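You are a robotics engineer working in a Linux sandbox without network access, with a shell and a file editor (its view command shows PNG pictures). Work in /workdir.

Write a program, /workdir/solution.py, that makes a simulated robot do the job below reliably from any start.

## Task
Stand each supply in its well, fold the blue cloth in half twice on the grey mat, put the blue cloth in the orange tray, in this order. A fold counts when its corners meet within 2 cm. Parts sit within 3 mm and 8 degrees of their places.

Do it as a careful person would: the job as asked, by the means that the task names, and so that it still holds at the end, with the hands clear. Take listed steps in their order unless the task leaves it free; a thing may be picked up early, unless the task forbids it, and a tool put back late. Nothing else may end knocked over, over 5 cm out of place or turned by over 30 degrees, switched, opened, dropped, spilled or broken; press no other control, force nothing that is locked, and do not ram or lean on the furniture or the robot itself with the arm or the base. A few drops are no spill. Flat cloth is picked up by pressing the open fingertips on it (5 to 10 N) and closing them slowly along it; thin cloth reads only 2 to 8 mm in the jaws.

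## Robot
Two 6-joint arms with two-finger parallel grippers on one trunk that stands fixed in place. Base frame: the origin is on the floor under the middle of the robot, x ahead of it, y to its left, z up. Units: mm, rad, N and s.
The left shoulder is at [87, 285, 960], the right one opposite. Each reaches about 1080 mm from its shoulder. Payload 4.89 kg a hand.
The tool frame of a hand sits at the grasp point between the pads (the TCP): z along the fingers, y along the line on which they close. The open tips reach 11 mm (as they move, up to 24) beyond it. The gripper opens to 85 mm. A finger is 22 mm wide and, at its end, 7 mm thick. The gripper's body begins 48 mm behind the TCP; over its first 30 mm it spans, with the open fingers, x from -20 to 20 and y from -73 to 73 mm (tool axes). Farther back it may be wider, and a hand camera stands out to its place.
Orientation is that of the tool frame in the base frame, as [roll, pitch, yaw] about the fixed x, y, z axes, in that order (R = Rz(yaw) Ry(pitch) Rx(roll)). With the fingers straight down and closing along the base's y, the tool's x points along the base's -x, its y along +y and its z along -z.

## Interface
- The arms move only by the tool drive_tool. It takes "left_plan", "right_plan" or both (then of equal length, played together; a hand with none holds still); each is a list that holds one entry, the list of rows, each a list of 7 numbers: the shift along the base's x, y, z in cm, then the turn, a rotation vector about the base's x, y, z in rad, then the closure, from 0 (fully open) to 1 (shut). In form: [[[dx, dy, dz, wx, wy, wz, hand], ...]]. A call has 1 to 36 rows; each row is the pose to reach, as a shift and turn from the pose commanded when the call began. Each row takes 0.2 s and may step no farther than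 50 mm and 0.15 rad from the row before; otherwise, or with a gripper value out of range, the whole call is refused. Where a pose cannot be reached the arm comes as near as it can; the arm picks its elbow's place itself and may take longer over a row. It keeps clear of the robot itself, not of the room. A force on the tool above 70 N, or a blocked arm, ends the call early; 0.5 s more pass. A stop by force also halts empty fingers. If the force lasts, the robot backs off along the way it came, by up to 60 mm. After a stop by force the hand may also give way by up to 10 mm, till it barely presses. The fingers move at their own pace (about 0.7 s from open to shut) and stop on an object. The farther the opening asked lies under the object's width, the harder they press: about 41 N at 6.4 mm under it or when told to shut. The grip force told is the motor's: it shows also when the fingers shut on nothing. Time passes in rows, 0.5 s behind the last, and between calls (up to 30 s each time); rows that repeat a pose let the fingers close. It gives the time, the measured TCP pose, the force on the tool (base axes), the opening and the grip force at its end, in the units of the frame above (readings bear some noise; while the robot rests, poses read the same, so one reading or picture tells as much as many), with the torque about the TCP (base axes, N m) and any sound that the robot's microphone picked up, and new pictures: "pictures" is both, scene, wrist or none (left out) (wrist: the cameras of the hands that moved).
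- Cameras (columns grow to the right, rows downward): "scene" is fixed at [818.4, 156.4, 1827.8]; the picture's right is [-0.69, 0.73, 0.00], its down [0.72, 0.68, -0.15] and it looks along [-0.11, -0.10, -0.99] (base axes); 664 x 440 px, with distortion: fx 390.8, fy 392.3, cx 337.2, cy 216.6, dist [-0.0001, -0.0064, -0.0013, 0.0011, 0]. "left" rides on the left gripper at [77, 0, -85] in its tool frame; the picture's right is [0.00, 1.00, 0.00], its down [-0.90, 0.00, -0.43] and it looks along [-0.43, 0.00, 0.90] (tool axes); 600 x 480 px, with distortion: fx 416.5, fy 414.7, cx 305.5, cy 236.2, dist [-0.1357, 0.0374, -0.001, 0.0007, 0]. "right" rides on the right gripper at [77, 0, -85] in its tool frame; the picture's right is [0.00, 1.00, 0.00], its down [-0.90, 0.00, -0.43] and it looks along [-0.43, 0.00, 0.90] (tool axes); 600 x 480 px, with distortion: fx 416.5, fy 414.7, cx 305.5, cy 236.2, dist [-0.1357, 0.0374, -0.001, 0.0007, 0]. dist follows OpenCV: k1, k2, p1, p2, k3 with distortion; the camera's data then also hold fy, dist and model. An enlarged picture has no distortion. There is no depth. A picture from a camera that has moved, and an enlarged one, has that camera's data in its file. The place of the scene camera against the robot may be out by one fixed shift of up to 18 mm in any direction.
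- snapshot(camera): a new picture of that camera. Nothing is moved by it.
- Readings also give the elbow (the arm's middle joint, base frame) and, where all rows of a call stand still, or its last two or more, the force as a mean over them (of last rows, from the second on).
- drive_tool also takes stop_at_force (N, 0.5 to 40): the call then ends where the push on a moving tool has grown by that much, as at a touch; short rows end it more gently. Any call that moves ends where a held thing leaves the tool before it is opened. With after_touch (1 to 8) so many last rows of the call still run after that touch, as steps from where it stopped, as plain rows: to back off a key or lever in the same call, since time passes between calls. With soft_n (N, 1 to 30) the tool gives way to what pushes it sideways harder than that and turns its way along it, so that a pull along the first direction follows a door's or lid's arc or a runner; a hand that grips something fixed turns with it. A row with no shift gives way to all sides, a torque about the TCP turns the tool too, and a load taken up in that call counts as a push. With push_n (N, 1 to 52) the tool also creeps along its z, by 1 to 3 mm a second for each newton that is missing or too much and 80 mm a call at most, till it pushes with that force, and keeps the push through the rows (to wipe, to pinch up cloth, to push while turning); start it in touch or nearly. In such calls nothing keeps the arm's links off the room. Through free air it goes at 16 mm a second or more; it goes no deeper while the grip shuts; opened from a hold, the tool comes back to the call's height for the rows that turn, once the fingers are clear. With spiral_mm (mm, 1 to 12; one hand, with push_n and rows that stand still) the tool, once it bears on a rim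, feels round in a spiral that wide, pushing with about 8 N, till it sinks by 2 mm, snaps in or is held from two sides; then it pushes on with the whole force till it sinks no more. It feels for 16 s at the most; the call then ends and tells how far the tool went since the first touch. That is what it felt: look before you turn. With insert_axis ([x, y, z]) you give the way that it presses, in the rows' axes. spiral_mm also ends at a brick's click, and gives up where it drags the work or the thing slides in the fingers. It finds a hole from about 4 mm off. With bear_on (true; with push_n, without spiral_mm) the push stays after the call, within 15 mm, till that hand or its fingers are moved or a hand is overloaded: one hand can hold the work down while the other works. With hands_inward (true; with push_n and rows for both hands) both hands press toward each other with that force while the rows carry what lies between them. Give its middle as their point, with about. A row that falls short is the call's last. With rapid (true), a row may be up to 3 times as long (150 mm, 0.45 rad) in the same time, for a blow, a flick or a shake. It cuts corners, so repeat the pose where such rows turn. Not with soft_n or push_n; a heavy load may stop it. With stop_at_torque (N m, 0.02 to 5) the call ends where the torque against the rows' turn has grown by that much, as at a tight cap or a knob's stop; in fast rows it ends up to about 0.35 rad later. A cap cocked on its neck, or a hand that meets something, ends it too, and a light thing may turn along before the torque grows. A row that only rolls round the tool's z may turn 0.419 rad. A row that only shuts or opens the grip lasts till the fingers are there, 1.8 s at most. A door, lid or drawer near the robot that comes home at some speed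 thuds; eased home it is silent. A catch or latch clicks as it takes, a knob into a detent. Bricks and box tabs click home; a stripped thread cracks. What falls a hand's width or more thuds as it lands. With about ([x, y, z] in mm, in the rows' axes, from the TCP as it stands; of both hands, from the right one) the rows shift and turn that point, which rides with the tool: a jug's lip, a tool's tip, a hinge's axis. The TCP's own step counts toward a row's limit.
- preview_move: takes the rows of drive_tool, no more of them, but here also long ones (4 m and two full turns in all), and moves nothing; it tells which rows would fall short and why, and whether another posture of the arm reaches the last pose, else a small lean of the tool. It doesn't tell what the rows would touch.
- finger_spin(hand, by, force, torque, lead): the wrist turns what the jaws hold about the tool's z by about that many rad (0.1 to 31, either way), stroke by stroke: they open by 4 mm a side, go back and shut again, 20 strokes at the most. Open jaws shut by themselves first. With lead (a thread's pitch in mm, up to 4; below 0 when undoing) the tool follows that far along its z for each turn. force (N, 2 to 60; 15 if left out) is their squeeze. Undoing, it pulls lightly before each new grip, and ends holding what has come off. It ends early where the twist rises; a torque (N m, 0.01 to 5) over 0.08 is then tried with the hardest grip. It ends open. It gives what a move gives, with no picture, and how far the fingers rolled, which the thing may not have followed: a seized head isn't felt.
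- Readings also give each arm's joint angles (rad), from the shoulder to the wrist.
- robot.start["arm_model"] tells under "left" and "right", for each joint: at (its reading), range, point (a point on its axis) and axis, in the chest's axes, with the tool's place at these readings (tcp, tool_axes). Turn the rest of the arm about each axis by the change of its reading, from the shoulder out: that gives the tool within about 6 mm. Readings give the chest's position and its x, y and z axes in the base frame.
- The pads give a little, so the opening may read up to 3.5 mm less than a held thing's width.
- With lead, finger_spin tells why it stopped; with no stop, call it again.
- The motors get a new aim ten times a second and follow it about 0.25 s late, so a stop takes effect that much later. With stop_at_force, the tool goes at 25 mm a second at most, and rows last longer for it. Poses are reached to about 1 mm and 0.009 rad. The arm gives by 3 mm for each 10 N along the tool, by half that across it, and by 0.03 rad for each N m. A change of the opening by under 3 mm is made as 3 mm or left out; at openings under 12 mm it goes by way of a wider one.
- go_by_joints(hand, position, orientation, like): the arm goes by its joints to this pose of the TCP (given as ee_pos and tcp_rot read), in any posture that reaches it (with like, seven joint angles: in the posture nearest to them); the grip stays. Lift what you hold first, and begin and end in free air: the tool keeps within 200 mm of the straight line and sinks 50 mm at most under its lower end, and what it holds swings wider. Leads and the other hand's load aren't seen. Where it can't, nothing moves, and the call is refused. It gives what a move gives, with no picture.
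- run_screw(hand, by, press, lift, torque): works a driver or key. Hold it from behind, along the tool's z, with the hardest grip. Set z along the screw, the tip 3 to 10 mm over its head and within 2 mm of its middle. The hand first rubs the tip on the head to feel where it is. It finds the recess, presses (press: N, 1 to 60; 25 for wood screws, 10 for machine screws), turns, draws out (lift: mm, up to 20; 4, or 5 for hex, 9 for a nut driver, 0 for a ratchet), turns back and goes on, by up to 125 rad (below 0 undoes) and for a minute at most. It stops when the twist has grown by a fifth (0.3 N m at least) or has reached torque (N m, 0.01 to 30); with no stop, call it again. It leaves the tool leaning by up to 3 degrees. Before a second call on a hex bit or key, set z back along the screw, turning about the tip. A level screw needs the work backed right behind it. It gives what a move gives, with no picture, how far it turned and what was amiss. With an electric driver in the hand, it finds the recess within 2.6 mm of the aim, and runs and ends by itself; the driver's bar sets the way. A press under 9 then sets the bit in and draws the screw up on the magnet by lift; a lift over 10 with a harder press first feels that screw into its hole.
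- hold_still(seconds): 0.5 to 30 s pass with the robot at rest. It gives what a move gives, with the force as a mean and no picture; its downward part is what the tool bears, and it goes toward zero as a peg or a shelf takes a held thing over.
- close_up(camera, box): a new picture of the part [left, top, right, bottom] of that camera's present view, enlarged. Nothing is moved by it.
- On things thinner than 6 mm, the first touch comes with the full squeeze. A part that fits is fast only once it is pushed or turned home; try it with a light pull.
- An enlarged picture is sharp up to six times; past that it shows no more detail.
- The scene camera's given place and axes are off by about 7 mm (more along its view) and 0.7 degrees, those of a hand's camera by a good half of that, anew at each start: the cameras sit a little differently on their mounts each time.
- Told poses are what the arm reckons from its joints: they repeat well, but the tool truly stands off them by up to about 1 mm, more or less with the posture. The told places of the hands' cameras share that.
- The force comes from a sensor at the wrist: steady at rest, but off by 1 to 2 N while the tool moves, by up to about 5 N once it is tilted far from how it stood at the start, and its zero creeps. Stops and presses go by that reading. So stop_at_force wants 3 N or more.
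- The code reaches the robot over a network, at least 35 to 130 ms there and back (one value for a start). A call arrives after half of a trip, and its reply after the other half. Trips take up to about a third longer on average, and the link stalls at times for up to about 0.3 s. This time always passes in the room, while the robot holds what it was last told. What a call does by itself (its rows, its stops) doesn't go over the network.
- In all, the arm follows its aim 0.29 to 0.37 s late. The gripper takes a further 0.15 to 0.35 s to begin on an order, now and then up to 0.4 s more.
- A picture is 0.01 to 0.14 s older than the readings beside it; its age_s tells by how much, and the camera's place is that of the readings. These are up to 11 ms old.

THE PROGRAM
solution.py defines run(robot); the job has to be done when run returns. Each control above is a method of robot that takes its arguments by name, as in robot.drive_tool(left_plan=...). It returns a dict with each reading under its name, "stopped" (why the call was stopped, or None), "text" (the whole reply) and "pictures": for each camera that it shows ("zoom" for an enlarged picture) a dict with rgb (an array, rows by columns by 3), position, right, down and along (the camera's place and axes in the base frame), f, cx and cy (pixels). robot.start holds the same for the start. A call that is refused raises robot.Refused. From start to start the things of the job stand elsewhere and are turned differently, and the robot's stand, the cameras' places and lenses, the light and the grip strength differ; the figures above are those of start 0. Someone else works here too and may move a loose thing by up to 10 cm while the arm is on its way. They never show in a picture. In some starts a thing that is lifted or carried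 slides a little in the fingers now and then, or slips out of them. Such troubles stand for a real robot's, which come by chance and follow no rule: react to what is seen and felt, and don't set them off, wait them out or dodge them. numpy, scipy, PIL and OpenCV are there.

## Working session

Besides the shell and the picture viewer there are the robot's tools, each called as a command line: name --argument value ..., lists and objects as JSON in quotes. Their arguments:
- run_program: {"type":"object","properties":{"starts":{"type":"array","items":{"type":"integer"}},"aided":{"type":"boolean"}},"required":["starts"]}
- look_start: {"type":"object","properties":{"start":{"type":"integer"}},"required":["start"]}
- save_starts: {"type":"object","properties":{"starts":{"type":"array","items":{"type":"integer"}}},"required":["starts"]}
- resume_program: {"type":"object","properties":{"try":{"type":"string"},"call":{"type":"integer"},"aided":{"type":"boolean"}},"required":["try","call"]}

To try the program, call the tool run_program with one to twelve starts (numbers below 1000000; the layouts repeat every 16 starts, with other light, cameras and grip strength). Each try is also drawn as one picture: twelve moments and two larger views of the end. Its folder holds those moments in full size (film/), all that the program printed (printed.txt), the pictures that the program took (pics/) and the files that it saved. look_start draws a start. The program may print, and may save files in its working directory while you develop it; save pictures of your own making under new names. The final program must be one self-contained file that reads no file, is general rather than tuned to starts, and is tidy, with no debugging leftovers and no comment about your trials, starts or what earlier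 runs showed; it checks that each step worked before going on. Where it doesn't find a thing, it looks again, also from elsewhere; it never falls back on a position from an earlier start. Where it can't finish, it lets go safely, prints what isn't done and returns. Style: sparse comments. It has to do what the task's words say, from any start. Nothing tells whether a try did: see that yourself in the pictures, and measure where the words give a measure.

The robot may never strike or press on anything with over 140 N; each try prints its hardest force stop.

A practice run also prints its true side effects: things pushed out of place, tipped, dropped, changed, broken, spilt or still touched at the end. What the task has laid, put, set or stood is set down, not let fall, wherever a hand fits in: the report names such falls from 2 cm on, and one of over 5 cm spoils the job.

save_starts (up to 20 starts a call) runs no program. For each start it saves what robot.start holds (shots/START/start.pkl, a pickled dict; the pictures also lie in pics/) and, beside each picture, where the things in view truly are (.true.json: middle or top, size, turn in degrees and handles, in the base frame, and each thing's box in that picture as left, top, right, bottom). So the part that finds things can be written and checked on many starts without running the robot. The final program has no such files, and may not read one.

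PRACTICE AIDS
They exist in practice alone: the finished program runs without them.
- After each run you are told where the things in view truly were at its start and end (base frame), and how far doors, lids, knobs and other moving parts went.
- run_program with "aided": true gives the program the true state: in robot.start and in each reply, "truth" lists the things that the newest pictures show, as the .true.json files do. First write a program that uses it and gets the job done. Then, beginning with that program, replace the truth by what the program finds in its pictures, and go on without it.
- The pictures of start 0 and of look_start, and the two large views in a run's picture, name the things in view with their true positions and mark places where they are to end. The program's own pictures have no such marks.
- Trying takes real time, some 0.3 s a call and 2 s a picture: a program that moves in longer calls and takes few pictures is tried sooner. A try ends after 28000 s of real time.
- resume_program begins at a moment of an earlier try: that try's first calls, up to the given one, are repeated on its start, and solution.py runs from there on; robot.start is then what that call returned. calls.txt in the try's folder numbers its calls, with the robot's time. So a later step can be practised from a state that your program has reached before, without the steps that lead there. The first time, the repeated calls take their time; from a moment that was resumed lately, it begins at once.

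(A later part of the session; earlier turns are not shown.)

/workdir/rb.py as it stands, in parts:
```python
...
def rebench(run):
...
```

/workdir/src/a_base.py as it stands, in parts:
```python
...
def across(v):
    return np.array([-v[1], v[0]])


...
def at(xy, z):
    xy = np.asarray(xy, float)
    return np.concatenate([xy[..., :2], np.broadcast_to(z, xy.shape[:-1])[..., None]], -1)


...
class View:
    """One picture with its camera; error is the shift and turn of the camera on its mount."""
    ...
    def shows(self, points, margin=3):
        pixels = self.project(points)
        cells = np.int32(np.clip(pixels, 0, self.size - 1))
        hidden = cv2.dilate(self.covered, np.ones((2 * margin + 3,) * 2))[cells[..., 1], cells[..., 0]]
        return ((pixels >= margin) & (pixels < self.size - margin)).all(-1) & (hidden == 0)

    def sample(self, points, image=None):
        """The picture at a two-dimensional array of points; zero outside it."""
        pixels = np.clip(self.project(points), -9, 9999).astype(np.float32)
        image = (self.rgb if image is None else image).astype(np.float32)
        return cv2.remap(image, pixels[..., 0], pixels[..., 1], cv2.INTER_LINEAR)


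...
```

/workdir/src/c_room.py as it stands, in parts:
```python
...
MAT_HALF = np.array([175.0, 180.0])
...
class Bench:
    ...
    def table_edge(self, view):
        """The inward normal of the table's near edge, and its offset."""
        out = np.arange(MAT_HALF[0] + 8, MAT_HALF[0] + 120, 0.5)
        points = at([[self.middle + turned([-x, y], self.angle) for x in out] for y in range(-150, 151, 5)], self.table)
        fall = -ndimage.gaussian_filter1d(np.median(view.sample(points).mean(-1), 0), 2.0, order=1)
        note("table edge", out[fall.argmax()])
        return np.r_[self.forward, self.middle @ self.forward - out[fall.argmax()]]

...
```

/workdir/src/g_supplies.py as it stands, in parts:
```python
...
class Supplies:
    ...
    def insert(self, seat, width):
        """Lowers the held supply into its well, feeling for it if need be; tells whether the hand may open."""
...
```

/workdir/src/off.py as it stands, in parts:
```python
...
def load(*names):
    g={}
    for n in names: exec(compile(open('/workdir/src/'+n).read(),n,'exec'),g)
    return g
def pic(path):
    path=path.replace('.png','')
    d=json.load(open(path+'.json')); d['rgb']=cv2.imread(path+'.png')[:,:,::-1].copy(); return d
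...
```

```bash
cd /workdir && cat src/f_find.py src/g_supplies.py src/h_run.py; cat rb.py; cat /tmp/p.py
```

```text
# ---------------------------------------------------------------- seeing the supplies

# Hue (None for white), height at which the fingertips take it, its side as pairs of height and half width,
# the levels of that profile that show as edges, and half its length if it is a block.
Supply = namedtuple("Supply", "name hue grip profile edges half_length", defaults=((-1,), None))
SUPPLIES = (
    Supply("alcohol bottle", None, 45.0, ((0, 19), (68, 19), (80, 18.5), (87, 10.5), (104, 10)), (-1, -1, 2)),
    Supply("glue stick", 275.0, 54.0, ((0, 12.3), (20, 12.3), (20.5, 13), (72.5, 13), (73, 12.2), (88, 12.4))),
    Supply("dust brush", 46.0, 30.0, ((0, 9.5), (49, 9.5), (50, 7), (61, 7), (78, 7.9)), (-1, 1, 0)),
    Supply("scouring block", 135.0, 33.0, ((0, 12), (60, 12)), half_length=23.0),
    Supply("grease pot", 3.0, 31.0, ((0, 15.6), (7, 15.3), (8, 16), (42, 16), (43, 15.3), (46, 15.3), (47, 15.8), (56, 15.8))))
RIM_HEIGHT = 30.0
WELL_FLOOR = 8.0
RIM_EDGES = (1.2, 4.2)

# The middle of a thing, its direction, how well it matched and, if it lies, the height of its axis.
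Spot = namedtuple("Spot", "point angle score lying", defaults=(0.0,))


def height(supply):
    return supply.profile[-1][0]


def radius(supply):
    return max(half for _, half in supply.profile)


def section(supply, half):
    """The outline of a standing supply where it has that half width."""
    if supply.half_length is None:
        return half * along(np.linspace(0, 2 * np.pi, 48, endpoint=False)).T
    return CORNER_SIGNS * [supply.half_length + half - radius(supply), half]


def standing_outlines(supply):
    return [(z, section(supply, half)) for z, half in (supply.profile[level] for level in supply.edges)]


def rim_outlines(supply):
    return [(RIM_HEIGHT, section(supply, radius(supply) + more)) for more in RIM_EDGES]


def lying_outlines(supply):
    """For each way to lie: the height of the axis, and the outline with its height. The top points along x."""
    side = np.array(supply.profile, float) - [height(supply) / 2, 0]
    half = radius(supply)
    ways = [(half, half, 1.0)] if supply.half_length is None else [
        (half, 2 * half, supply.half_length / half), (supply.half_length, 2 * supply.half_length, 1.0)]
    return [(axis, [(z, np.vstack([side * [1, wide], side[::-1] * [1, -wide]]))]) for axis, z, wide in ways]


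def edge_field(view, grid, z):
    """The edges that the view shows on a level, as complex numbers with twice the angle of their normals."""
    points = at(grid.points, z)
    rows, columns = np.gradient(cv2.GaussianBlur(np.log(view.sample(points) + 25), (0, 0), 1.1), axis=(0, 1))
    edges = ((columns + 1j * rows) ** 2).mean(-1)
    return view.shows(points, 8) * edges / (ndimage.maximum_filter(abs(edges), 5) + 1e-4)


def outline_match(field, outline):
    """For each cell, how much of the outline (in cells) around it runs along edges."""
    reach = int(abs(outline).max()) + 2
    kernel = np.zeros((2 * reach + 1,) * 2, complex)
    for a, b in zip(outline, np.roll(outline, -1, 0)):
        points = reach + np.linspace(a, b, int(2 * norm(b - a)) + 2)
        for cells in (np.int32(points) + corner for corner in product((0, 1), repeat=2)):
            weights = (1 - abs(points - cells)).prod(1) * np.sqrt(norm(b - a)) / len(points)
            np.add.at(kernel, (cells[:, 1], cells[:, 0]), -weights * np.exp(2j * heading(b - a)))
    kernel /= abs(kernel).sum()
    return sum(cv2.filter2D(np.float32(part(field)), -1, np.float32(part(kernel)), borderType=cv2.BORDER_CONSTANT)
               for part in (np.real, np.imag))


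def best_match(views, grid, floor, outlines, angles, weight=1.0):
    """The spot where the outlines, each at its height over the floor, fit all views best."""
    fields = [[edge_field(view, grid, floor + z) for z, _ in outlines] for view in views]
    spots = []
    for angle in angles:
        axes = np.array([along(angle), across(along(angle))]) @ grid.axes.T / grid.step
        scores = [np.mean([outline_match(field, outline @ axes) for field, (_, outline) in zip(levels, outlines)], 0)
                  for levels in fields]
        scores[1:] = [cv2.dilate(score, np.ones((9, 9))) for score in scores[1:]]
        score = weight * np.prod(np.maximum(scores, 0.02), 0) ** (1 / len(views))
        cell = np.unravel_index(score.argmax(), score.shape)
        spots.append(Spot(grid.points[cell], angle, float(score[cell])))
    return max(spots, key=lambda spot: spot.score)


def coloured(supply, views, whites, grid, z, bright=0.8):
    """The share of the views that show the supply's colour near each cell."""
    points, total, count = at(grid.points, z), 0, 0
    for view in views:
        rgb = cv2.blur(view.sample(points), (3, 3)) / whites[view.camera]
        hue, saturation, value = cv2.split(cv2.cvtColor(np.float32(rgb), cv2.COLOR_RGB2HSV))
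        if supply.hue is None:
            mask = (saturation < 0.33) & (value > bright)
        else:
            mask = (saturation > 0.42) & (value > 0.2) & (abs(wrap(hue - supply.hue, 360)) < 22)
        total, count = total + ndimage.maximum_filter(mask, int(8 / grid.step)), count + view.shows(points)
    return total / np.maximum(count, 1)


def best_lying(supply, views, bench, grid, angles, weight=1.0):
    weight = weight * coloured(supply, views, bench.white, grid, bench.table + 20, bright=1.7)
    return max((best_match(views, grid, bench.table, outlines, angles, weight)._replace(lying=axis)
                for axis, outlines in lying_outlines(supply)), key=lambda spot: spot.score)


def top_first(supply, view, spot, table):
    """The lying supply's spot with its direction toward the top, going by how its width changes."""
    levels, halves = np.array(supply.profile).T
    stations, outward = np.arange(2, levels[-1] - 1.9, 0.25), np.arange(halves.min() - 2, halves.max() + 2, 0.1)
    axis = spot.point + np.outer(stations - levels[-1] / 2, along(spot.angle))
    widths = 0
    for sign in (1, -1):
        strip = view.sample(at(axis[:, None] + np.outer(sign * outward, across(along(spot.angle))), table + spot.lying))
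        strip = np.log(strip + 25) if supply.hue is None else balanced(strip + 10, np.ones(3))
        widths += outward[(ndimage.gaussian_filter(strip, (3, 3, 0), (0, 1, 0)) ** 2).sum(-1).argmax(1)]
    misses = [np.abs(miss - np.median(miss)).clip(max=1.2).mean()
              for miss in np.array([widths, widths[::-1]]) - 2 * np.interp(stations, levels, halves)]
    note("ends", np.array(misses))
    return spot._replace(angle=spot.angle + np.pi * np.argmin(misses))


# ---------------------------------------------------------------- handling the supplies

HOVER = 135.0
MOST_SUPPLY_MOVES = 22
# The gripper as boxes: from and to what distance behind the fingertips, half width, and spread beyond the pads.
GRIPPER_BOXES = np.array([(0, 18, 11, 9), (18, 36, 14, 18), (36, 100, 20, 34), (100, 200, 60, 30)], float)


def surface(supply, point, angle=0.0):
    """Points on a supply that stands with its foot at the point."""
    heights, halves = np.array(supply.profile).T
    rim = section(supply, halves[0])
    rim = np.vstack([np.linspace(a, b, 5) for a, b in zip(rim, np.roll(rim, 1, 0))]) if len(rim) == 4 else rim[::3]
    rim = rim @ [along(angle), across(along(angle))]
    return point + np.vstack([at(rim * np.interp(z, heights, halves) / halves[0], z) for z in np.linspace(0, heights[-1], 9)])


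def finger_room(pose, opening, points):
    """The least distance from the gripper to the points."""
    x, y, z = ((points - pose[:3]) @ tool_frame(pose)[1]).T[..., None]
    start, end, half, spread = GRIPPER_BOXES.T
    outside = [abs(x) - half, abs(y) - opening / 2 - spread, np.maximum(start + z, -z - end)]
    return float(np.max(outside, 0).min(initial=np.inf))


class Supplies:
    """Stands the supplies in their wells."""

    def __init__(self, bench):
        self.bench, self.body, self.plan = bench, bench.body, bench.plan
        self.table = bench.table
        self.spots, self.wells, self.done = {}, {}, set()
        self.tries = dict.fromkeys(SUPPLIES, 0)
        self.mistakes = {supply: [] for supply in SUPPLIES}
        self.grid = self.hand = None

    def find_area(self):
        """Settles on the part of the table where the coloured supplies are, and on the hand that is nearer."""
        bench = self.bench
        self.plan.park()
        view, grid = self.body.look("scene"), Grid(bench.middle, 700, 3.0, bench.angle)
        on_table = (bench.inland(grid.points) > -10) & (bench.inland(grid.points) < 450)
        found = [grid.points[blob].mean(0) for supply in SUPPLIES if supply.hue and supply.hue > 90
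                 for blob in blobs(on_table & (coloured(supply, [view], bench.white, grid, self.table + 30) > 0))[:1]]
        if not found:
            raise Failure("the supplies were not found")
        side = np.sign((np.mean(found, 0) - bench.middle) @ across(bench.forward))
        self.centre = bench.place(170, side * 340)
        self.grid = Grid(self.centre, 290, 1.0, bench.angle)
        self.hand = min(HANDS, key=lambda h: norm(self.centre - self.body.arm[h].base[:2]))

    def overview(self, tries):
        body = self.body
        area = self.bench.square(self.centre, 270, self.table + 50)
        posts = sorted(self.bench.lookouts(self.hand, self.centre, (0.35, 0.5, 0.62)), key=lambda post: post[0])
        if not any(self.plan.approach({self.hand: pose}, FULL_OPENING) for _, pose, _ in posts[2 * tries % 7:]):
            raise Failure("the hand cannot look at the supplies")
        views = [body.look(self.hand), body.enlarge(self.bench.scene, area)]
        keep("sup", (vdump(body, views), self.bench.white, self.centre, self.table, body.robot.snapshot(camera="scene").get("truth")))
        return views

    def survey(self, tries):
        """Finds the wells, and each supply in its well or outside."""
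        views, grid = self.overview(tries), self.grid
        turns = {supply: np.arange(0, np.pi, 0.08) if supply.half_length else [0.0] for supply in SUPPLIES}
        self.wells = self.wells or {s: best_match(views, grid, self.table, rim_outlines(s), turns[s]) for s in SUPPLIES}
        apart = {s: np.linalg.norm(grid.points - well.point, axis=-1) for s, well in self.wells.items()}
        free = np.min(list(apart.values()), 0) > 35
        self.done = set()
        for supply in SUPPLIES:
            outlines = standing_outlines(supply)
            doubt = (self.bench.inland(grid.points) > 0) * 1.0
            for point in self.mistakes[supply]:
                doubt[np.linalg.norm(grid.points - point, axis=-1) < 15] *= 0.6
            weight = doubt * coloured(supply, views, self.bench.white, grid, self.table + 0.6 * height(supply))
            inside = best_match(views, grid, self.table + WELL_FLOOR, outlines, [self.wells[supply].angle],
                                weight * (apart[supply] < 5))
            self.spots[supply] = best_match(views, grid, self.table, outlines, turns[supply], weight * free)
            if inside.score > max(self.spots[supply].score, 0.12):
                self.done.add(supply)
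            elif self.spots[supply].score < 0.25 or self.tries[supply]:
                lying = best_lying(supply, views, self.bench, grid, np.arange(0, 2 * np.pi, 0.12), doubt)
                note("lying", supply.name, lying)
                self.spots[supply] = max(self.spots[supply], lying, key=lambda spot: spot.score)
            note("spot", supply.name, "in", inside.score, "out", self.spots[supply].score, self.spots[supply].point, "well", self.wells[supply].point, self.wells[supply].score)
        self.plan.things = np.array([[*self.foot(s)[:2], z, max(radius(s), s.half_length or 0) + 12] for s in SUPPLIES
                                     for z in self.table + np.linspace(15, height(s) - 10, 3)
                                     if s in self.done or not self.spots[s].lying]).reshape(-1, 4)

    def foot(self, supply):
        if supply in self.done:
            return at(self.wells[supply].point, self.table + WELL_FLOOR)
        return at(self.spots[supply].point, self.table)

    def others(self, supply):
        return np.vstack([surface(s, self.foot(s), (self.wells if s in self.done else self.spots)[s].angle)
                          for s in SUPPLIES if s is not supply])

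    def holds(self, supply, spot, tilt):
        """Cost, pose and width of the ways to hold the supply where it stands at the spot."""
        points, arm = self.others(supply), self.body.arm[self.hand]
        count = 4 if supply.half_length else 24
        for k in range(count):
            width = 2 * (supply.half_length if supply.half_length and k % 2 else radius(supply))
            yaw = spot.angle + 2 * np.pi * k / count
            pose = arm.unwound(make_pose(at(spot.point, self.table + supply.grip + 11 * abs(tilt)), yaw, tilt * along(yaw)))
            pose[:2] += 10 * pose[4:]
            room = finger_room(pose, width + 14, points)
            if room > 0 and all(arm.spare(raised(pose, z)) > 10 for z in (0, 120)):
                swing = wrap(yaw - heading(spot.point - arm.base[:2]))
                yield 8 / min(room, 15) + abs(swing) / 8 + abs(tilt), pose, width

    def route(self, supply, start, end):
        """Cost and poses of the lowest clear way for the held supply."""
        points, arm = self.others(supply), self.body.arm[self.hand]
        reach = np.hypot(radius(supply), supply.half_length or 0)
        fronts = [[]] + [[shifted(end, sign * 60 * self.bench.forward)] for sign in (-1, 1)]
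        for lift, via in product((48, 72, 100, 122), fronts):
            poses = [raised(pose, lift) for pose in (start, *via, end)]
            way = np.vstack([np.linspace(a, b, 12) for a, b in zip(poses, poses[1:])])
            tall = points[points[:, 2] > self.table + lift - 11, :2]
            if (cdist(way[:, :2], tall).min(initial=np.inf) > reach + 4
                    and all(finger_room(pose, 2 * reach, points) > 6 and arm.spare(pose) > 5 for pose in way)):
                return lift / 50 + abs(end[3] - start[3]) / 8, poses
        return np.inf, None

    def course(self, supply):
        """Cost, first pose, last pose and width of the best way to take the supply to its well."""
        for tilt in (0.0, 0.15, 0.3, 0.5):
            ends = [sorted(self.holds(supply, spot, tilt), key=lambda hold: hold[0])[:4]
                    for spot in (self.spots[supply], self.wells[supply])]
            found = [(a[0] + b[0] + self.route(supply, a[1], b[1])[0], a[1], b[1], a[2])
                     for a, b in product(*ends) if a[2] == b[2]]
            if found and min(way[0] for way in found) < np.inf:
                return min(found, key=lambda way: way[0])
        return np.inf, None, None, None

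    def above(self, pose):
        return raised(pose, self.table + HOVER - pose[2])

    def look_closely(self, pose, opening, spot, outlines):
        """Finds the outlines again from just above the pose; None if they are not near the spot."""
        body, hand = self.body, self.hand
        if not self.plan.approach({hand: self.above(pose)}, opening):
            return None
        body.grip([hand], opening)
        view = body.look(hand)
        angles = spot.angle + (np.arange(-0.14, 0.15, 0.007) if len(outlines[0][1]) == 4 else np.zeros(1))
        grid = Grid(spot.point, 42, 0.25)
        found = best_match([view], grid, self.table, outlines, angles, np.linalg.norm(grid.points - spot.point, axis=-1) < 12)
        keep("near", (vdump(body, [view]), found, outlines, self.table))
        note("close", found.point, found.angle, found.score, found.point - spot.point, "yaw", pose[3])
        return found if found.score > 0.21 and norm(found.point - spot.point) < 7 else None

    def lower(self, pose):
        """Lowers the hand toward the pose till it touches."""
        self.body.move(self.hand, raised(pose, -3), speed=25, stop_at_force=5)
        rep(self.body, "lower", [self.hand])

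    def holding(self, width):
        return width - 6 < self.body.width(self.hand) < width + 3

    def take(self, pose, width, clearance):
        """Comes down to the pose, slowly over the last clearance, and grips; tells whether it holds the supply."""
        body, hand = self.body, self.hand
        body.move(hand, raised(pose, clearance), speed=100)
        if body.move(hand, pose, speed=25, stop_at_force=4):
            body.move(hand, pose, speed=15, stop_at_force=5)
        if body.aim[hand][2] < pose[2] + 7:
            body.grip([hand], width + 6, width, width - 8, 0)
        rep(body, "gripped", [hand])
        return self.holding(width)

    def let_go(self, width):
        body, hand = self.body, self.hand
        body.grip([hand], width + 5, width + 14)
        body.move(hand, self.above(body.aim[hand]), speed=120)

    def insert(self, seat, width):
        """Lowers the held supply into its well, feeling for it if need be; tells whether the hand may open."""
        body, hand = self.body, self.hand
        self.lower(seat)
        for search in ({}, {"spiral_mm": 6}, None):
            if body.pose(hand)[2] < seat[2] + 10 or not self.holding(width):
                return True
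            if search is not None:
                body.grip([hand], *[0] * 8, push_n=8, insert_axis=[0, 0, -1], **search)
                rep(body, "push " + str(search), [hand])
        return False

    def transfer(self, supply, start, end, width):
        """Takes the supply to its well, or back if it does not go in."""
        body, hand, opening = self.body, self.hand, width + 14
        well = self.look_closely(end, opening, self.wells[supply], rim_outlines(supply)) or self.wells[supply]
        spot = self.look_closely(start, opening, self.spots[supply], standing_outlines(supply))
        if spot is None:
            note("MISTAKE")
            return self.mistakes[supply].append(self.spots[supply].point)
        start, end = (shifted(pose, [*(new.point - old.point), 0, new.angle - old.angle]) for pose, new, old
                      in ((start, spot, self.spots[supply]), (end, well, self.wells[supply])))
        route = self.route(supply, start, end)[1]
        if route is None:
            return
        if self.take(start, width, height(supply) - supply.grip + 12):
            stopped = fumble(self, supply, route) or body.move(hand, *route, speed=90, dwell=1)
            rep(body, "carried", [hand]); tsup(body, supply)
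            if self.holding(width) and (stopped or not self.insert(raised(end, WELL_FLOOR), width)):
                note("BACK")
                body.move(hand, *route[0 if stopped else -1::-1], speed=90)
                self.lower(start)
        self.let_go(width)
        tsup(body, supply)

    def look_down(self, supply):
        """Finds a lying supply again from straight above it; None if it is not there."""
        spot, bench = self.spots[supply], self.bench
        for _ in range(3):
            aimed = spot.point
            view = bench.look_down(at(aimed, self.table), 270)
            spot = best_lying(supply, [view], bench, Grid(aimed, 130, 1.0), np.arange(0, 2 * np.pi, 0.07))
            note("down", spot)
            if norm(spot.point - aimed) < 20:
                break
        if spot.score < 0.28:
            return None
        ends = spot.point + np.outer([-0.7, 0.7], height(supply) * along(spot.angle))
        view = self.body.enlarge(view, at(ends, self.table + 15))
        spot = best_lying(supply, [view], bench, Grid(spot.point, 60, 0.4), spot.angle + np.arange(-0.06, 0.07, 0.015))
        keep("down", (vdump(self.body, [view]), self.bench.white, supply.name, self.table, self.body.robot.snapshot(camera="scene").get("truth"), spot))
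        note("fine", spot); tsup(self.body, supply)
        return spot if supply.half_length else top_first(supply, view, spot, self.table)

    def righting(self, supply, spot, opening, swing):
        """Poses that take a lying supply to a free place and raise its top by the angle swing."""
        arm, top = self.body.arm[self.hand], along(spot.angle)
        drawn = {OTHER[self.hand]: self.plan.drawn_back(OTHER[self.hand])}
        points = np.vstack([self.others(supply)] + [at(well.point + rim_outlines(s)[1][1], self.table + RIM_HEIGHT - 3)
                                                    for s, well in self.wells.items()])
        places = [self.centre + turned(shift, self.bench.angle) for shift in product((-90, -50), range(-100, 201, 30))]
        places = sorted(places, key=lambda p: norm(p - spot.point) - 10 * min(cdist([p], points[:, :2]).min(), 100))[:3]
        tips = max(spot.lying - 9, 9) if swing else 5 + (0, 0, 16, 30)[self.tries[supply] % 4]
        holds = product((0.6, 0.8, 0.45, 0.95), (-8,)) if swing else product((0.0, 0.4, -0.4), (-5, -18, 10, 22))
        for (tilt, shift), flip in product(holds, (0, np.pi)):
            out = supply.grip + shift - height(supply) / 2
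            first = arm.unwound(make_pose(at(spot.point + out * top, self.table + tips), spot.angle + flip, -tilt * top))
            if finger_room(first, opening, points) < 0 or self.plan.clear(self.hand, first) is None:
                continue
            for turn, place in product((0, 0.8, -0.8, 1.6, -1.6, 2.4, -2.4), places):
                then = turned(top, turn)
                end = at(place, supply.grip + shift) if swing else at(place + out * then, 5)
                last = make_pose(end + [0, 0, self.table], first[3] + turn, (swing - tilt) * then)
                poses = [first, self.above(first), self.above(last), raised(last, 45), last]
                if finger_room(last, opening, points) > 5 and all(
                        self.plan.passable({**drawn, self.hand: a}, {**drawn, self.hand: b}) for a, b in zip(poses, poses[1:])):
                    return poses
        return None

    def set_upright(self, supply):
        """Stands a lying supply on the table; from the rack or a tight place it is first laid in the open."""
        body, hand, spot = self.body, self.hand, self.look_down(supply)
        if spot is None:
            note("MISTAKE")
            return self.mistakes[supply].append(self.spots[supply].point)
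        width = 2 * (radius(supply) + (supply.half_length or spot.lying) - spot.lying)
        axis = spot.point + np.outer([-0.5, 0, 0.5], height(supply) * along(spot.angle))
        level = cdist(axis, [well.point for well in self.wells.values()]).min() > 48
        poses = level and self.righting(supply, spot, width + 14, np.pi / 2) or self.righting(supply, spot, width + 14, 0.0)
        note("righting", level, poses and (poses[0], poses[-1]))
        if poses and self.plan.approach({hand: poses[1]}, width + 14):
            if self.take(poses[0], width, 50) and not body.move(hand, *poses[1:-1], speed=90, dwell=1):
                tsup(body, supply)
                self.lower(raised(poses[-1], -8))
            self.let_go(width)
            tsup(body, supply)

    def stand_all(self):
        self.find_area()
        for tries in range(MOST_SUPPLY_MOVES):
            self.survey(tries - len(self.done) - (tries > 0))
            courses = {supply: (0.0,) if self.spots[supply].lying else self.course(supply)
                       for supply in SUPPLIES if supply not in self.done}
            if not courses:
                note("ALL DONE")
                return
            supply = min(courses, key=lambda s: courses[s][0] + self.tries[s])
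            self.tries[supply] += 1
            note("COURSE", supply.name, courses[supply][0])
            if self.spots[supply].lying:
                self.set_upright(supply)
            elif courses[supply][0] < np.inf:
                self.transfer(supply, *courses[supply][1:])
        raise Failure("not in a well: " + ", ".join(supply.name for supply in SUPPLIES if supply not in self.done))


# ---------------------------------------------------------------- the job

def let_go(body):
    """Sets down whatever a hand still holds."""
    for hand in HANDS:
        if body.opening[hand] == 0 and body.width(hand) > 0.5:
            body.move(hand, raised(body.aim[hand], min(USUAL_TABLE_HEIGHT + 10 - body.aim[hand][2], 0)), stop_at_force=5)
            body.grip([hand], body.width(hand) + 16)
            body.move(hand, raised(body.aim[hand], 110))


def run(robot):
    body, bench = Body(robot), None
    steps = ["standing the supplies in their wells", "folding the cloth twice", "putting the cloth in the tray"]
    undone = steps
    try:
        bench = Bench(body)
        bench.calibrate()
        supplies, cloth = Supplies(bench), Cloth(bench)
        supplies.stand_all()
        try:
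            cloth.fold_and_stow()
        finally:
            undone = steps[1 + (cloth.folds == 2):]
        undone = steps[:1]
        supplies.stand_all()
        print("Done: the supplies stand in their wells and the cloth lies folded in the tray.")
    except (Failure, robot.Refused, ValueError, cv2.error) as reason:
        print(f"Not done: {', '.join(undone)} ({reason}).")
        let_go(body)
    if bench:
        bench.plan.park()
import sys,time; sys.path.insert(0,'/workdir/src')
from off import *
G=load('a_base.py','b_plan.py','c_room.py','d_see.py','e_cloth.py','f_find.py','g_supplies.py','dbg.py'); G['keep']=lambda *a:0; globals().update(G)
class R:
    def snapshot(self,**k): return {}
def rebench(run):
    n=int(run.split('start')[1]); fs=sorted(glob.glob(f'/workdir/runs/{run}/pics/*.png'),key=lambda f:int(os.path.basename(f).split('_')[0]))
    r=R(); r.start=shot(n%16); b=Body(r)
    if os.path.exists(f'/workdir/runs/{run}/bench.pkl'):
        be=load_bench(b,f'/workdir/runs/{run}/bench.pkl'); return b,be,fs
    cam=lambda f:f.split('_')[-1][:-4].replace('zoom','scene')
    be=Bench.__new__(Bench); be.body=b; be.plan=Planner(b,740.); be.z=742.
    i=next(i for i,f in enumerate(fs) if f.endswith('zoom.png'))
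    be.scene=View(pic(fs[i-3]),'scene'); be.middle,be.angle=find_mat(be.scene,742.); be.posts=be.find_posts()
    views=[View(pic(f),cam(f)) for f in [fs[i],fs[i-2],fs[i-1]]+[f for f in fs[i+1:i+5] if cam(f)!='scene']]
    be.watch=views[1:3]; be.refit(views,0.01)
    os.chdir(f'/workdir/runs/{run}'); save_bench(be); os.chdir('/workdir')
    return b,be,fs
import sys; sys.path.insert(0,'/workdir')
from rb import *
b,be,fs=rebench('051_start228')
c=Cloth(be); Q=pickle.load(open('/tmp/Q.pkl','rb')); P=be.plan
def margins(hand,pose):
    arm=b.arm[hand]; balls=arm.balls(pose)
    away = np.hypot(np.maximum(P.front[2] - balls[:, :2] @ P.front[:2], 0), np.maximum(balls[:, 2] - P.table, 0))
    trunk = np.linalg.norm(np.maximum((balls[:, :3] - arm.base)[:, ::2] - TRUNK_CORNER, 0), axis=1)
    pos, axes = tool_frame(pose); self=arm
    wrist, side, ahead, turn = self.wrist_frame(pos, axes)
    roll = np.arctan2(-axes[:, 1] @ ahead, -axes[:, 0] @ ahead)
    roll = pose[3] - turn + wrap(roll - pose[3] + turn)
    bend = (self.fore ** 2 + wrist @ wrist - self.upper ** 2) / (2 * self.fore * norm(wrist))
    pitch = (np.arctan2(wrist[:2] @ along(turn), wrist[2]) + np.arccos(np.clip(bend, -1, 1)) + np.arctan2(ahead[2], ahead[:2] @ along(turn)))
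    return dict(far=self.upper + self.fore - norm(wrist)-12, near=norm(wrist) - 212, pitch=200 * (self.pitch_limit - pitch)-12, roll=200 * (2.95 - abs(roll))-12, side=500 * (0.92 - abs(axes[:, 2] @ side))-12,
      table=(away-balls[:,3])[:72].min()-20,trunk=(trunk-balls[:,3])[:72].min()-20,knuck=gap(balls[KNUCKLES], balls[FOREARM])-34)
q=Q[0]; inset=20*unit(q[1]-q[0])
for hand,side in zip(HANDS,[q[[0,3]]+inset,q[[1,2]]-inset]):
 for pull in (0,35,66):
  res=[]
  for (cost,rows),splay,flip in product(c.edge.fold_paths(*side,pull,4),np.arange(-10,11)*.11,(1,-1)):
    poses = np.array([flat_pose(*row, splay, flip) for row in rows]); poses[0] = b.arm[hand].unwound(poses[0]); poses[:, 3] = np.unwrap(poses[:, 3])
    if b.arm[hand].spare(poses[0])<-15: continue
    poses=[shifted(poses[0], -40 * along(rows[0][1])),*poses]
    m=sorted((round(v),k,i) for i,p in enumerate(poses) for k,v in margins(hand,p).items())[:3]
    res.append((m,round(rows[0][2],2),round(rows[-1][2],2),round(splay,2),flip))
  res.sort(reverse=True); print(hand,pull,sum(r[0][0][0]>=0 for r in res))
  for r in res[:3]: print('  ',r)
```

```bash
cd /workdir && cat src/d_see.py | sed -n 1,110p; sed -n 1,140p src/a_base.py; ls runs | wc -l; ls runs/051_start244 runs/051_start244/pics | head -40
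```

```text
# ---------------------------------------------------------------- seeing the cloth

SIDE = 250.0
TRAY_SIDE = 200.0
TRAY_HEIGHT = 20.0
Corner = namedtuple("Corner", "point inward quality")
Shape = namedtuple("Shape", "centre angle sides fill outline")


def blueness(view, white):
    shares = balanced(cv2.GaussianBlur(view.rgb.astype(np.float32), (0, 0), 0.8) + 4, white)
    return (shares[..., 2] - shares[..., 0]) * (1 - view.covered)


def cloth_outline(view, white, near, z):
    """The cloth's silhouette in pixels, or None."""
    blue = blueness(view, white)
    lead = blue - np.maximum(0.48 * ndimage.maximum_filter(blue, 5), 0.05)
    mask = np.uint8(cv2.resize(lead, None, fx=3, fy=3, interpolation=cv2.INTER_CUBIC) > 0)
    mask = cv2.morphologyEx(mask, cv2.MORPH_CLOSE, cv2.getStructuringElement(cv2.MORPH_ELLIPSE, (15, 15)))
    for contour in sorted(cv2.findContours(mask, cv2.RETR_EXTERNAL, cv2.CHAIN_APPROX_NONE)[0],
                          key=cv2.contourArea, reverse=True)[:4]:
        pixels = (contour[:, 0] - 1) / 3
        outline = view.on_level(pixels, z)
        if area(outline) > 2500 and norm(outline.mean(0) - near) < 300:
            return pixels
    return None


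def area(outline):
    return abs(cv2.contourArea(outline.astype(np.float32)))


def evenly(outline):
    """The outline anticlockwise, with a point each millimetre."""
    outline = ndimage.gaussian_filter1d(outline, 2.0, axis=0, mode="wrap")
    if cv2.contourArea(outline.astype(np.float32), True) < 0:
        outline = outline[::-1]
    closed = np.vstack([outline, outline[:1]])
    way = np.r_[0, np.cumsum(np.linalg.norm(np.diff(closed, axis=0), axis=1))]
    return np.stack([np.interp(np.arange(0, way[-1]), way, column) for column in closed.T], -1)


def cross(a, b):
    return a[..., 0] * b[..., 1] - a[..., 1] * b[..., 0]


def tips(outline):
    """Pointed places of an even outline: apex, the two edges' directions and bluntness."""
    ahead, behind = np.roll(outline, -7, 0) - outline, outline - np.roll(outline, 7, 0)
    bend = np.arctan2(cross(behind, ahead), (ahead * behind).sum(1))
    found = []
    for i in np.flatnonzero((bend > 0.55) & (bend == ndimage.maximum_filter1d(bend, 13, mode="wrap"))):
        lines = []
        for sign in (1, -1):
            points = outline[(i + sign * np.arange(3, 19)) % len(outline)]
            _, spread, axes = np.linalg.svd(points - points.mean(0))
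            lines.append((points.mean(0), axes[0] * np.sign(axes[0] @ (points[-1] - points[0])), spread[1] / 4))
        (p, u, crooked_u), (q, v, crooked_v) = lines
        if cross(u, v) > 0.25:
            apex = p + u * cross(q - p, v) / cross(u, v)
            blunt = np.linalg.norm(outline - apex, axis=1).min() * norm(u - v)
            found.append((apex, u, v, blunt + 3 * (crooked_u + crooked_v)))
    return found


def beyond(points, centre, halves):
    """How far the points lie outside a parallelogram (negative inside); halves lead to the middles of its sides."""
    normals = np.linalg.inv(halves)
    return ((abs((points - centre) @ normals) - 1) / np.linalg.norm(normals, axis=0)).max(-1)


def fit_sheet(shape, side=None):
    """Middle and halves of the parallelogram that most of the outline runs along, with equal sides if given."""
    def halves(x):
        return np.array([half if side is None else unit(half) * side / 2 for half in x[2:].reshape(2, 2)])

    axes = np.array([along(shape.angle), across(along(shape.angle))])
    shifts = [np.zeros(2)] if side is None else [(side - shape.sides) / 2 * s for s in product((-1, 1), repeat=2)]
    fits = [optimize.least_squares(lambda x: beyond(shape.outline[::3], x[:2], halves(x)),
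                                   np.r_[shape.centre + shift @ axes, (axes * shape.sides[:, None] / 2).ravel()],
                                   loss="cauchy", f_scale=2.5) for shift in shifts]
    x = min(fits, key=lambda fit: fit.cost).x
    return x[:2], halves(x)


def full_square(shape):
    """Where the corners of a mostly open sheet would be if nothing were tucked in."""
    centre, halves = fit_sheet(shape, SIDE)
    return centre + CORNER_SIGNS @ halves


def meeting(rays):
    """The point nearest to the rays, each an origin and a direction."""
    flats = [np.eye(len(way)) - np.outer(unit(way), unit(way)) for _, way in rays]
    return np.linalg.lstsq(sum(flats), sum(flat @ origin for flat, (origin, _) in zip(flats, rays)), rcond=None)[0]


def quadrangle(shape):
    """Where the corners of a nearly flat sheet belong, going by the edges that lead to each."""
    centre, halves = fit_sheet(shape)
    shares = (shape.outline - centre) @ np.linalg.inv(halves)
    corners = []
    for signs in CORNER_SIGNS:
        edges = []
        for out, on in permutations((shares * signs).T):
            points = shape.outline[(on > 0.1 * out) & (on < 0.75 * out)].astype(np.float32)
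            edges.append(cv2.fitLine(points, cv2.DIST_HUBER, 0, 0.01, 0.01).reshape(2, 2)[::-1])
"""Stands the supplies in their wells, folds the cloth twice on the mat and lays it in the tray.

A pose is six numbers: the point between the shut fingertips, the yaw (the hand camera sits behind
that direction) and the lean, a level vector toward which the fingers tip.
"""
from collections import namedtuple
from itertools import combinations, islice, permutations, product

import cv2
import numpy as np
from scipy import ndimage, optimize
from scipy.spatial.distance import cdist
from scipy.spatial.transform import Rotation as Rot

HANDS = ("left", "right")
OTHER = {"left": "right", "right": "left"}
FULL_OPENING = 85.0
TIP = 24.0
CAMERA_PLACE = np.array([77.0, 0.0, -85.0])
CAMERA_TILT = 0.445
LINKS, FOREARM, KNUCKLES, FINGERS = slice(0, 49), slice(18, 36), slice(63, 72), slice(72, 81)
CORNER_SIGNS = np.array([(1, 1), (-1, 1), (-1, -1), (1, -1)])


class Failure(Exception):
    pass


# ---------------------------------------------------------------- geometry

def norm(v):
    return float(np.linalg.norm(v))


def unit(v):
    return np.asarray(v, float) / max(norm(v), 1e-9)


def heading(v):
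    return float(np.arctan2(v[1], v[0]))


def along(angle):
    return np.array([np.cos(angle), np.sin(angle)])


def across(v):
    return np.array([-v[1], v[0]])


def turned(v, angle):
    return v[0] * along(angle) + v[1] * across(along(angle))


def wrap(angle, period=2 * np.pi):
    return (angle + period / 2) % period - period / 2


def at(xy, z):
    xy = np.asarray(xy, float)
    return np.concatenate([xy[..., :2], np.broadcast_to(z, xy.shape[:-1])[..., None]], -1)


def make_pose(point, yaw, lean=(0.0, 0.0)):
    return np.array([*point, yaw, *lean], float)


def shifted(pose, shift):
    return pose + np.r_[shift, np.zeros(6 - len(shift))]


def raised(pose, height):
    return shifted(pose, [0.0, 0.0, height])


def tool_frame(pose):
    """TCP and tool axes of a pose."""
    lean = cv2.Rodrigues(np.array([pose[5], -pose[4], 0.0]))[0]
    c, s = along(pose[3])
    axes = lean @ np.array([[-c, -s, 0.0], [-s, c, 0.0], [0.0, 0.0, -1.0]])
    return pose[:3] - TIP * axes[:, 2], axes


def pose_of(point, axes):
    lean = unit(axes[:2, 2]) * np.arctan2(norm(axes[:2, 2]), -axes[2, 2])
    return make_pose(point, heading(Rot.from_rotvec([-lean[1], lean[0], 0.0]).apply(-axes[:, 0])), lean)


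def tip_retreat(opening):
    """How far the opened fingertips stand behind the shut ones."""
    return 57.15 - np.sqrt(57.15 ** 2 - (opening / 2 - 5.9) ** 2)


class View:
    """One picture with its camera; error is the shift and turn of the camera on its mount."""

    def __init__(self, picture, camera, error=np.zeros(6)):
        self.picture, self.camera = picture, camera
        self.rgb = np.ascontiguousarray(picture["rgb"])
        axes = np.array([picture[k] for k in ("right", "down", "along")], float)
        self.pos = np.array(picture["position"], float) + error[:3] @ axes
        self.axes = cv2.Rodrigues(np.array(error[3:], float))[0] @ axes
        self.f = np.array([picture["f"], picture.get("fy", picture["f"])], float)
        self.c = np.array([picture["cx"], picture["cy"]], float)
        self.dist = np.array(picture.get("dist", np.zeros(5)), float)
        self.size = np.array(self.rgb.shape[1::-1])
        self.covered = np.zeros(self.rgb.shape[:2], np.uint8)

    def cover(self, balls):
        """Marks what the balls hide."""
        for centre, reach in zip(balls[:, :3], balls[:, 3] + 8):
            scale = self.f[0] * norm(centre - self.pos) / ((centre - self.pos) @ self.axes[2]) ** 2
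            cv2.circle(self.covered, tuple(map(int, self.project(centre))), int(reach * scale), 1, -1)

    def project(self, points):
        q = (np.asarray(points, float) - self.pos) @ self.axes.T
        depth = np.maximum(q[..., 2], 1.0)
        x, y = q[..., 0] / depth, q[..., 1] / depth
        k1, k2, p1, p2, k3 = self.dist
        r = np.minimum(x * x + y * y, 1.5)
        gain = 1 + r * (k1 + r * (k2 + r * k3))
        u = x * gain + 2 * p1 * x * y + p2 * (r + 2 * x * x)
        v = y * gain + 2 * p2 * x * y + p1 * (r + 2 * y * y)
        return np.stack([u, v], -1) * self.f + self.c

    def rays(self, pixels):
        pixels = np.asarray(pixels, float)
        flat = ((pixels - self.c) / self.f).reshape(-1, 1, 2)
        if self.dist.any():
            flat = cv2.undistortPoints(flat, np.eye(3), self.dist)
        rays = np.c_[flat[:, 0], np.ones(len(flat))] @ self.axes
        return rays.reshape(pixels.shape[:-1] + (3,))

    def on_level(self, pixels, z):
        rays = self.rays(pixels)
        return (self.pos + rays * ((z - self.pos[2]) / rays[..., 2:]))[..., :2]

    def shows(self, points, margin=3):
        pixels = self.project(points)
        cells = np.int32(np.clip(pixels, 0, self.size - 1))
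249
runs/051_start244:
bench.pkl
calls.txt
film
film.png
pics
printed.txt
solution.py

runs/051_start244/pics:
000_left.json
000_left.png
000_right.json
000_right.png
000_scene.json
000_scene.png
001_scene.json
001_scene.png
004_left.json
004_left.png
005_right.json
005_right.png
006_zoom.json
006_zoom.png
019_right.json
019_right.png
023_right.json
023_right.png
028_scene.json
028_scene.png
030_right.json
030_right.png
031_zoom.json
031_zoom.png
035_right.json
035_right.png
038_right.json
038_right.png
052_right.json
052_right.png
```

```bash
cd /workdir && cat > /tmp/te.py <<'EOF'
import sys; sys.path.insert(0,'/workdir')
from rb import *
def votes(self, view):
    out = np.arange(MAT_HALF[0] + 8, MAT_HALF[0] + 120, 0.5)
    points = at(self.middle + np.stack(np.meshgrid(-out, np.arange(-300, 301, 5.0)), -1) @ [self.forward, across(self.forward)], self.table)
    grey = np.log(view.sample(points).mean(-1) + 10)
    fall = -ndimage.gaussian_filter1d(grey, 3.0, order=1) * view.shows(points, 8)
    return out, fall, grey
runs=[os.path.basename(os.path.dirname(p)) for p in sorted(glob.glob('/workdir/runs/*/bench.pkl'))]
runs=sorted(set(runs)|{os.path.basename(p) for p in glob.glob('/workdir/runs/05[01]_start*')})
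data={}
for run in runs:
    try: b,be,fs=rebench(run)
    except Exception as e: print(run,'ERR',e); continue
    z=[f for f in fs if f.endswith('zoom.png')]
    if not z or not z[0].split('/')[-1].startswith('00'): continue
    v=View(pic(z[0]),'scene',b.error['scene']); s=View(pic([f for f in fs if f.endswith('scene.png')][0]),'scene',b.error['scene'])
    old=be.middle@be.forward-be.table_edge(v)[2]
    r=[votes(be,w) for w in (v,s)]
    data[run]=(old,r)
pickle.dump(data,open('/tmp/te.pkl','wb'))
print(len(data))
EOF
time python3 /tmp/te.py 2>&1 | grep -v "^mat\|^table\|^ " | tail -20
```

```text
[45] table edge 214.0
[46] mat [864.517  -1.429 741.999  -0.    174.025 179.166] 0.14 {'left': array([ 4.412,  3.311,  9.326, -0.001, -0.001,  0.001]), 'right': array([ 2.495, -3.615,  6.663,  0.005, -0.002,  0.002]), 'scene': array([ 1.461, -7.091, -4.084, -0.   ,  0.011,  0.012])}
[46] table edge 213.5
[46] table edge 213.5
[46] table edge 215.0
[48] mat [ 864.997 -100.21   741.997    0.005  174.384  179.281] 0.17 {'left': array([-0.896,  1.394,  0.125,  0.001, -0.004,  0.009]), 'right': array([-2.193,  0.044,  2.512,  0.003, -0.008, -0.006]), 'scene': array([ 2.711, -1.18 ,  9.859,  0.001, -0.007, -0.003])}
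[48] table edge 214.0
[48] table edge 214.0
[49] mat [ 814.707 -151.545  741.999   -0.005  174.448  179.459] 0.13 {'left': array([ 1.179,  0.23 , -1.907,  0.003,  0.006, -0.005]), 'right': array([ 0.249, -0.045, -2.527,  0.005, -0.006,  0.003]), 'scene': array([ 0.022, -1.929, 15.033,  0.002, -0.013, -0.007])}
[49] table edge 214.5
[49] table edge 214.5
[51] mat [864.94  -50.623 741.999  -0.006 174.288 179.274] 0.08 {'left': array([-1.614, -0.959,  3.461, -0.002, -0.002, -0.008]), 'right': array([ 0.307,  1.672, -5.49 , -0.004,  0.003, -0.006]), 'scene': array([-0.343,  0.447, 16.845,  0.006, -0.004, -0.001])}
[51] table edge 214.0
[51] table edge 214.0
[52] mat [ 576.67  -576.443  741.999   -0.788  174.85   179.889] 0.12 {'left': array([-0.429, -2.093, -5.05 ,  0.007,  0.003, -0.003]), 'right': array([ 1.56 , -0.108, -1.862,  0.001,  0.005, -0.004]), 'scene': array([ 4.749, -5.974, 13.073, -0.002,  0.008,  0.005])}
[52] table edge 214.5
[52] table edge 214.5
[52] table edge 214.5
[53] table edge 264.5
174
real	0m53.044s
user	1m0.287s
sys	0m3.698s
```

View /workdir/runs/051_start244/pics/006_zoom.png

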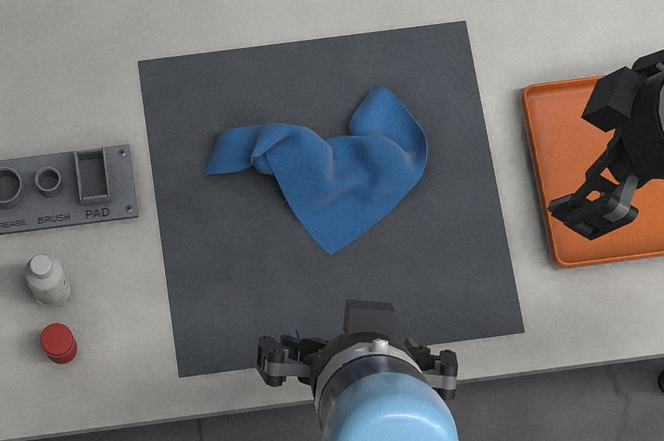

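```bash
cd /workdir && cat > /tmp/te2.py <<'EOF'
import pickle,numpy as np
from scipy import ndimage
d=pickle.load(open('/tmp/te.pkl','rb'))
res=[]
for run,(old,r) in d.items():
    out=r[0][0]
    row=[old]
    for k in (0,1):
        f=r[k][1]
        s=np.clip(f,-0.02,0.02).mean(0)
        i=s.argmax(); rest=s[abs(out-out[i])>8].max()
        row+= [out[i], s[i]/0.02, rest/0.02]
    res.append((run,row))
A=np.array([r for _,r in res])
print(np.percentile(A,[0,2,10,50,90,98,100],axis=0).round(2))
for run,row in res:
    if abs(row[0]-214.5)>2.5 or abs(row[1]-214.5)>2.5 or row[2]<2*row[3]: print(run,np.round(row,2))
print(np.percentile(A[:,1]-A[:,0],[2,10,50,90,98]))
EOF
python3 /tmp/te2.py
```

```text
[[1.9650e+02 1.8550e+02 0.0000e+00 0.0000e+00 2.1100e+02 5.6000e-01
  2.0000e-02]
 [2.0250e+02 2.1050e+02 0.0000e+00 0.0000e+00 2.1150e+02 6.9000e-01
  3.0000e-02]
 [2.1400e+02 2.1200e+02 6.5000e-01 2.0000e-02 2.1200e+02 8.0000e-01
  5.0000e-02]
 [2.1500e+02 2.1300e+02 7.7000e-01 1.6000e-01 2.1300e+02 1.0000e+00
  2.5000e-01]
 [2.1500e+02 2.1500e+02 9.4000e-01 6.9000e-01 2.1750e+02 1.0000e+00
  8.7000e-01]
 [2.1527e+02 2.1700e+02 1.0000e+00 7.7000e-01 2.1950e+02 1.0000e+00
  8.9000e-01]
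 [2.6450e+02 2.8000e+02 1.0000e+00 7.8000e-01 2.4700e+02 1.0000e+00
  1.0000e+00]]
011_start0 [215.   213.     0.76   0.59 212.5    1.     0.89]
011_start1 [215.   213.     0.73   0.59 219.5    0.71   0.51]
011_start15 [2.070e+02 2.125e+02 1.400e-01 0.000e+00 2.140e+02 1.000e+00 8.200e-01]
022_start0 [215.   213.     0.76   0.6  212.5    1.     0.89]
022_start1 [215.   213.     0.73   0.59 219.5    0.71   0.51]
022_start15 [2.070e+02 2.125e+02 1.400e-01 0.000e+00 2.140e+02 1.000e+00 8.200e-01]
022_start2 [215.   213.     0.74   0.61 215.5    0.95   0.59]
022_start3 [215.   212.5    0.75   0.67 212.5    1.     0.74]
028_start0 [215.   213.     0.76   0.59 212.5    1.     0.89]
028_start1 [215.   213.     0.73   0.59 219.5    0.71   0.51]
028_start10 [215.   213.     0.75   0.68 213.     1.     0.89]
028_start2 [215.   213.     0.74   0.6  215.5    0.95   0.59]
028_start3 [215.   212.5    0.75   0.67 212.5    1.     0.74]
028_start6 [2.025e+02 2.105e+02 0.000e+00 0.000e+00 2.135e+02 1.000e+00 2.100e-01]
029_start0 [215.   213.     0.76   0.6  212.5    1.     0.89]
029_start1 [215.   213.     0.73   0.59 219.5    0.71   0.51]
029_start10 [215.   212.5    0.75   0.68 213.     1.     0.89]
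029_start13 [215.   216.5    0.71   0.5  213.5    1.     0.86]
029_start15 [2.070e+02 2.125e+02 1.400e-01 0.000e+00 2.140e+02 1.000e+00 8.200e-01]
029_start2 [215.   213.     0.74   0.59 215.5    0.95   0.59]
029_start3 [215.   212.5    0.75   0.67 212.5    1.     0.74]
029_start6 [2.025e+02 2.105e+02 0.000e+00 0.000e+00 2.135e+02 1.000e+00 2.100e-01]
030_start1 [215.   213.     0.73   0.59 219.5    0.71   0.51]
030_start13 [215.   216.     0.7    0.51 213.5    1.     0.86]
030_start17 [1.965e+02 1.855e+02 2.000e-02 0.000e+00 2.150e+02 6.700e-01 5.500e-01]
030_start2 [215.   213.     0.74   0.6  215.5    0.95   0.59]
030_start24 [215.   213.     0.77   0.41 212.5    1.     0.67]
030_start26 [215.   212.5    0.79   0.69 213.5    1.     0.66]
030_start30 [214.5  212.5    0.78   0.67 247.     0.94   0.84]
030_start6 [2.025e+02 2.105e+02 0.000e+00 0.000e+00 2.135e+02 1.000e+00 2.100e-01]
033_start1 [215.   213.     0.73   0.59 219.5    0.71   0.51]
033_start10 [215.   213.     0.75   0.68 213.     1.     0.89]
033_start15 [2.070e+02 2.125e+02 1.400e-01 0.000e+00 2.140e+02 1.000e+00 8.200e-01]
033_start2 [215.   213.     0.74   0.6  215.5    0.95   0.59]
033_start3 [215.   212.5    0.75   0.67 212.5    1.     0.74]
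036_start0 [215.   213.     0.76   0.6  212.5    1.     0.89]
036_start1 [215.   213.     0.73   0.59 219.5    0.71   0.51]
036_start10 [215.   212.5    0.75   0.68 213.     1.     0.89]
036_start15 [2.070e+02 2.125e+02 1.400e-01 0.000e+00 2.140e+02 1.000e+00 8.200e-01]
036_start2 [215.   213.     0.74   0.6  215.5    0.95   0.59]
036_start3 [215.   212.5    0.75   0.67 212.5    1.     0.74]
036_start6 [2.025e+02 2.105e+02 0.000e+00 0.000e+00 2.135e+02 1.000e+00 2.100e-01]
037_start0 [215.   213.     0.76   0.58 212.5    1.     0.89]
037_start10 [215.   213.     0.75   0.68 213.     1.     0.89]
037_start13 [215.   212.5    0.7    0.51 213.5    1.     0.86]
037_start2 [215.   213.     0.74   0.6  215.5    0.95   0.59]
037_start3 [215.   212.5    0.75   0.66 212.5    1.     0.74]
037_start6 [2.025e+02 2.105e+02 0.000e+00 0.000e+00 2.135e+02 1.000e+00 2.100e-01]
038_start36 [215.   215.     0.95   0.7  213.5    1.     0.85]
039_start39 [2.185e+02 2.145e+02 8.400e-01 8.000e-02 2.140e+02 1.000e+00 2.700e-01]
039_start41 [2.18e+02 2.14e+02 8.60e-01 1.00e-02 2.13e+02 1.00e+00 4.00e-02]
039_start42 [2.13e+02 2.11e+02 8.30e-01 9.00e-02 2.12e+02 1.00e+00 1.90e-01]
039_start44 [215.   213.5    0.83   0.76 213.     1.     0.89]
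040_start36 [215.   215.5    0.95   0.69 213.5    1.     0.85]
040_start48 [215.   213.     0.83   0.64 212.5    1.     0.83]
040_start49 [214.   212.     0.84   0.74 235.5    0.81   0.78]
040_start51 [214.   280.     0.76   0.69 213.     1.     0.57]
043_start1 [215.   213.     0.86   0.72 219.5    0.71   0.51]
043_start13 [215.   254.     0.77   0.74 213.5    1.     0.86]
043_start15 [215.   213.     1.     0.68 214.     1.     0.82]
043_start2 [215.   213.     0.84   0.68 215.5    0.95   0.59]
043_start3 [215.   213.     0.84   0.76 212.5    1.     0.75]
043_start36 [215.   215.     0.95   0.7  213.5    1.     0.85]
044_start0 [214.   212.5    0.83   0.66 212.     1.     0.89]
044_start10 [214.5  212.5    0.85   0.78 212.5    1.     0.89]
044_start13 [215.   254.     0.77   0.73 213.5    1.     0.86]
044_start18 [214.   212.     0.78   0.58 212.5    0.99   0.71]
044_start3 [214.5  212.5    0.84   0.76 212.5    1.     0.74]
049_start100 [214.5  212.5    0.93   0.71 213.     1.     0.92]
049_start196 [214.5  213.     0.83   0.75 218.     0.97   0.81]
049_start87 [214.5  214.     0.88   0.75 213.     1.     0.83]
050_start101 [2.135e+02 2.115e+02 8.300e-01 8.000e-02 2.120e+02 1.000e+00 2.500e-01]
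050_start105 [215.   213.5    0.91   0.68 213.5    1.     0.8 ]
050_start106 [214.5  212.5    0.76   0.68 214.     1.     0.83]
050_start109 [214.5  212.     0.84   0.7  212.     1.     0.76]
051_start112 [214.   212.     0.84   0.77 212.     1.     0.76]
051_start113 [2.135e+02 2.115e+02 8.900e-01 1.400e-01 2.115e+02 1.000e+00 2.100e-01]
051_start114 [215.   212.5    0.83   0.69 213.5    1.     0.6 ]
051_start115 [214.   214.5    0.82   0.67 212.5    1.     0.87]
051_start118 [215.   217.     0.91   0.78 213.5    1.     0.81]
051_start121 [214.   212.     0.83   0.77 212.     1.     0.75]
051_start212 [214.5  215.     0.89   0.61 216.     0.63   0.49]
051_start244 [2.645e+02 2.145e+02 7.100e-01 1.200e-01 2.125e+02 1.000e+00 4.500e-01]
[-3.31 -2.5  -2.    2.    8.  ]
```

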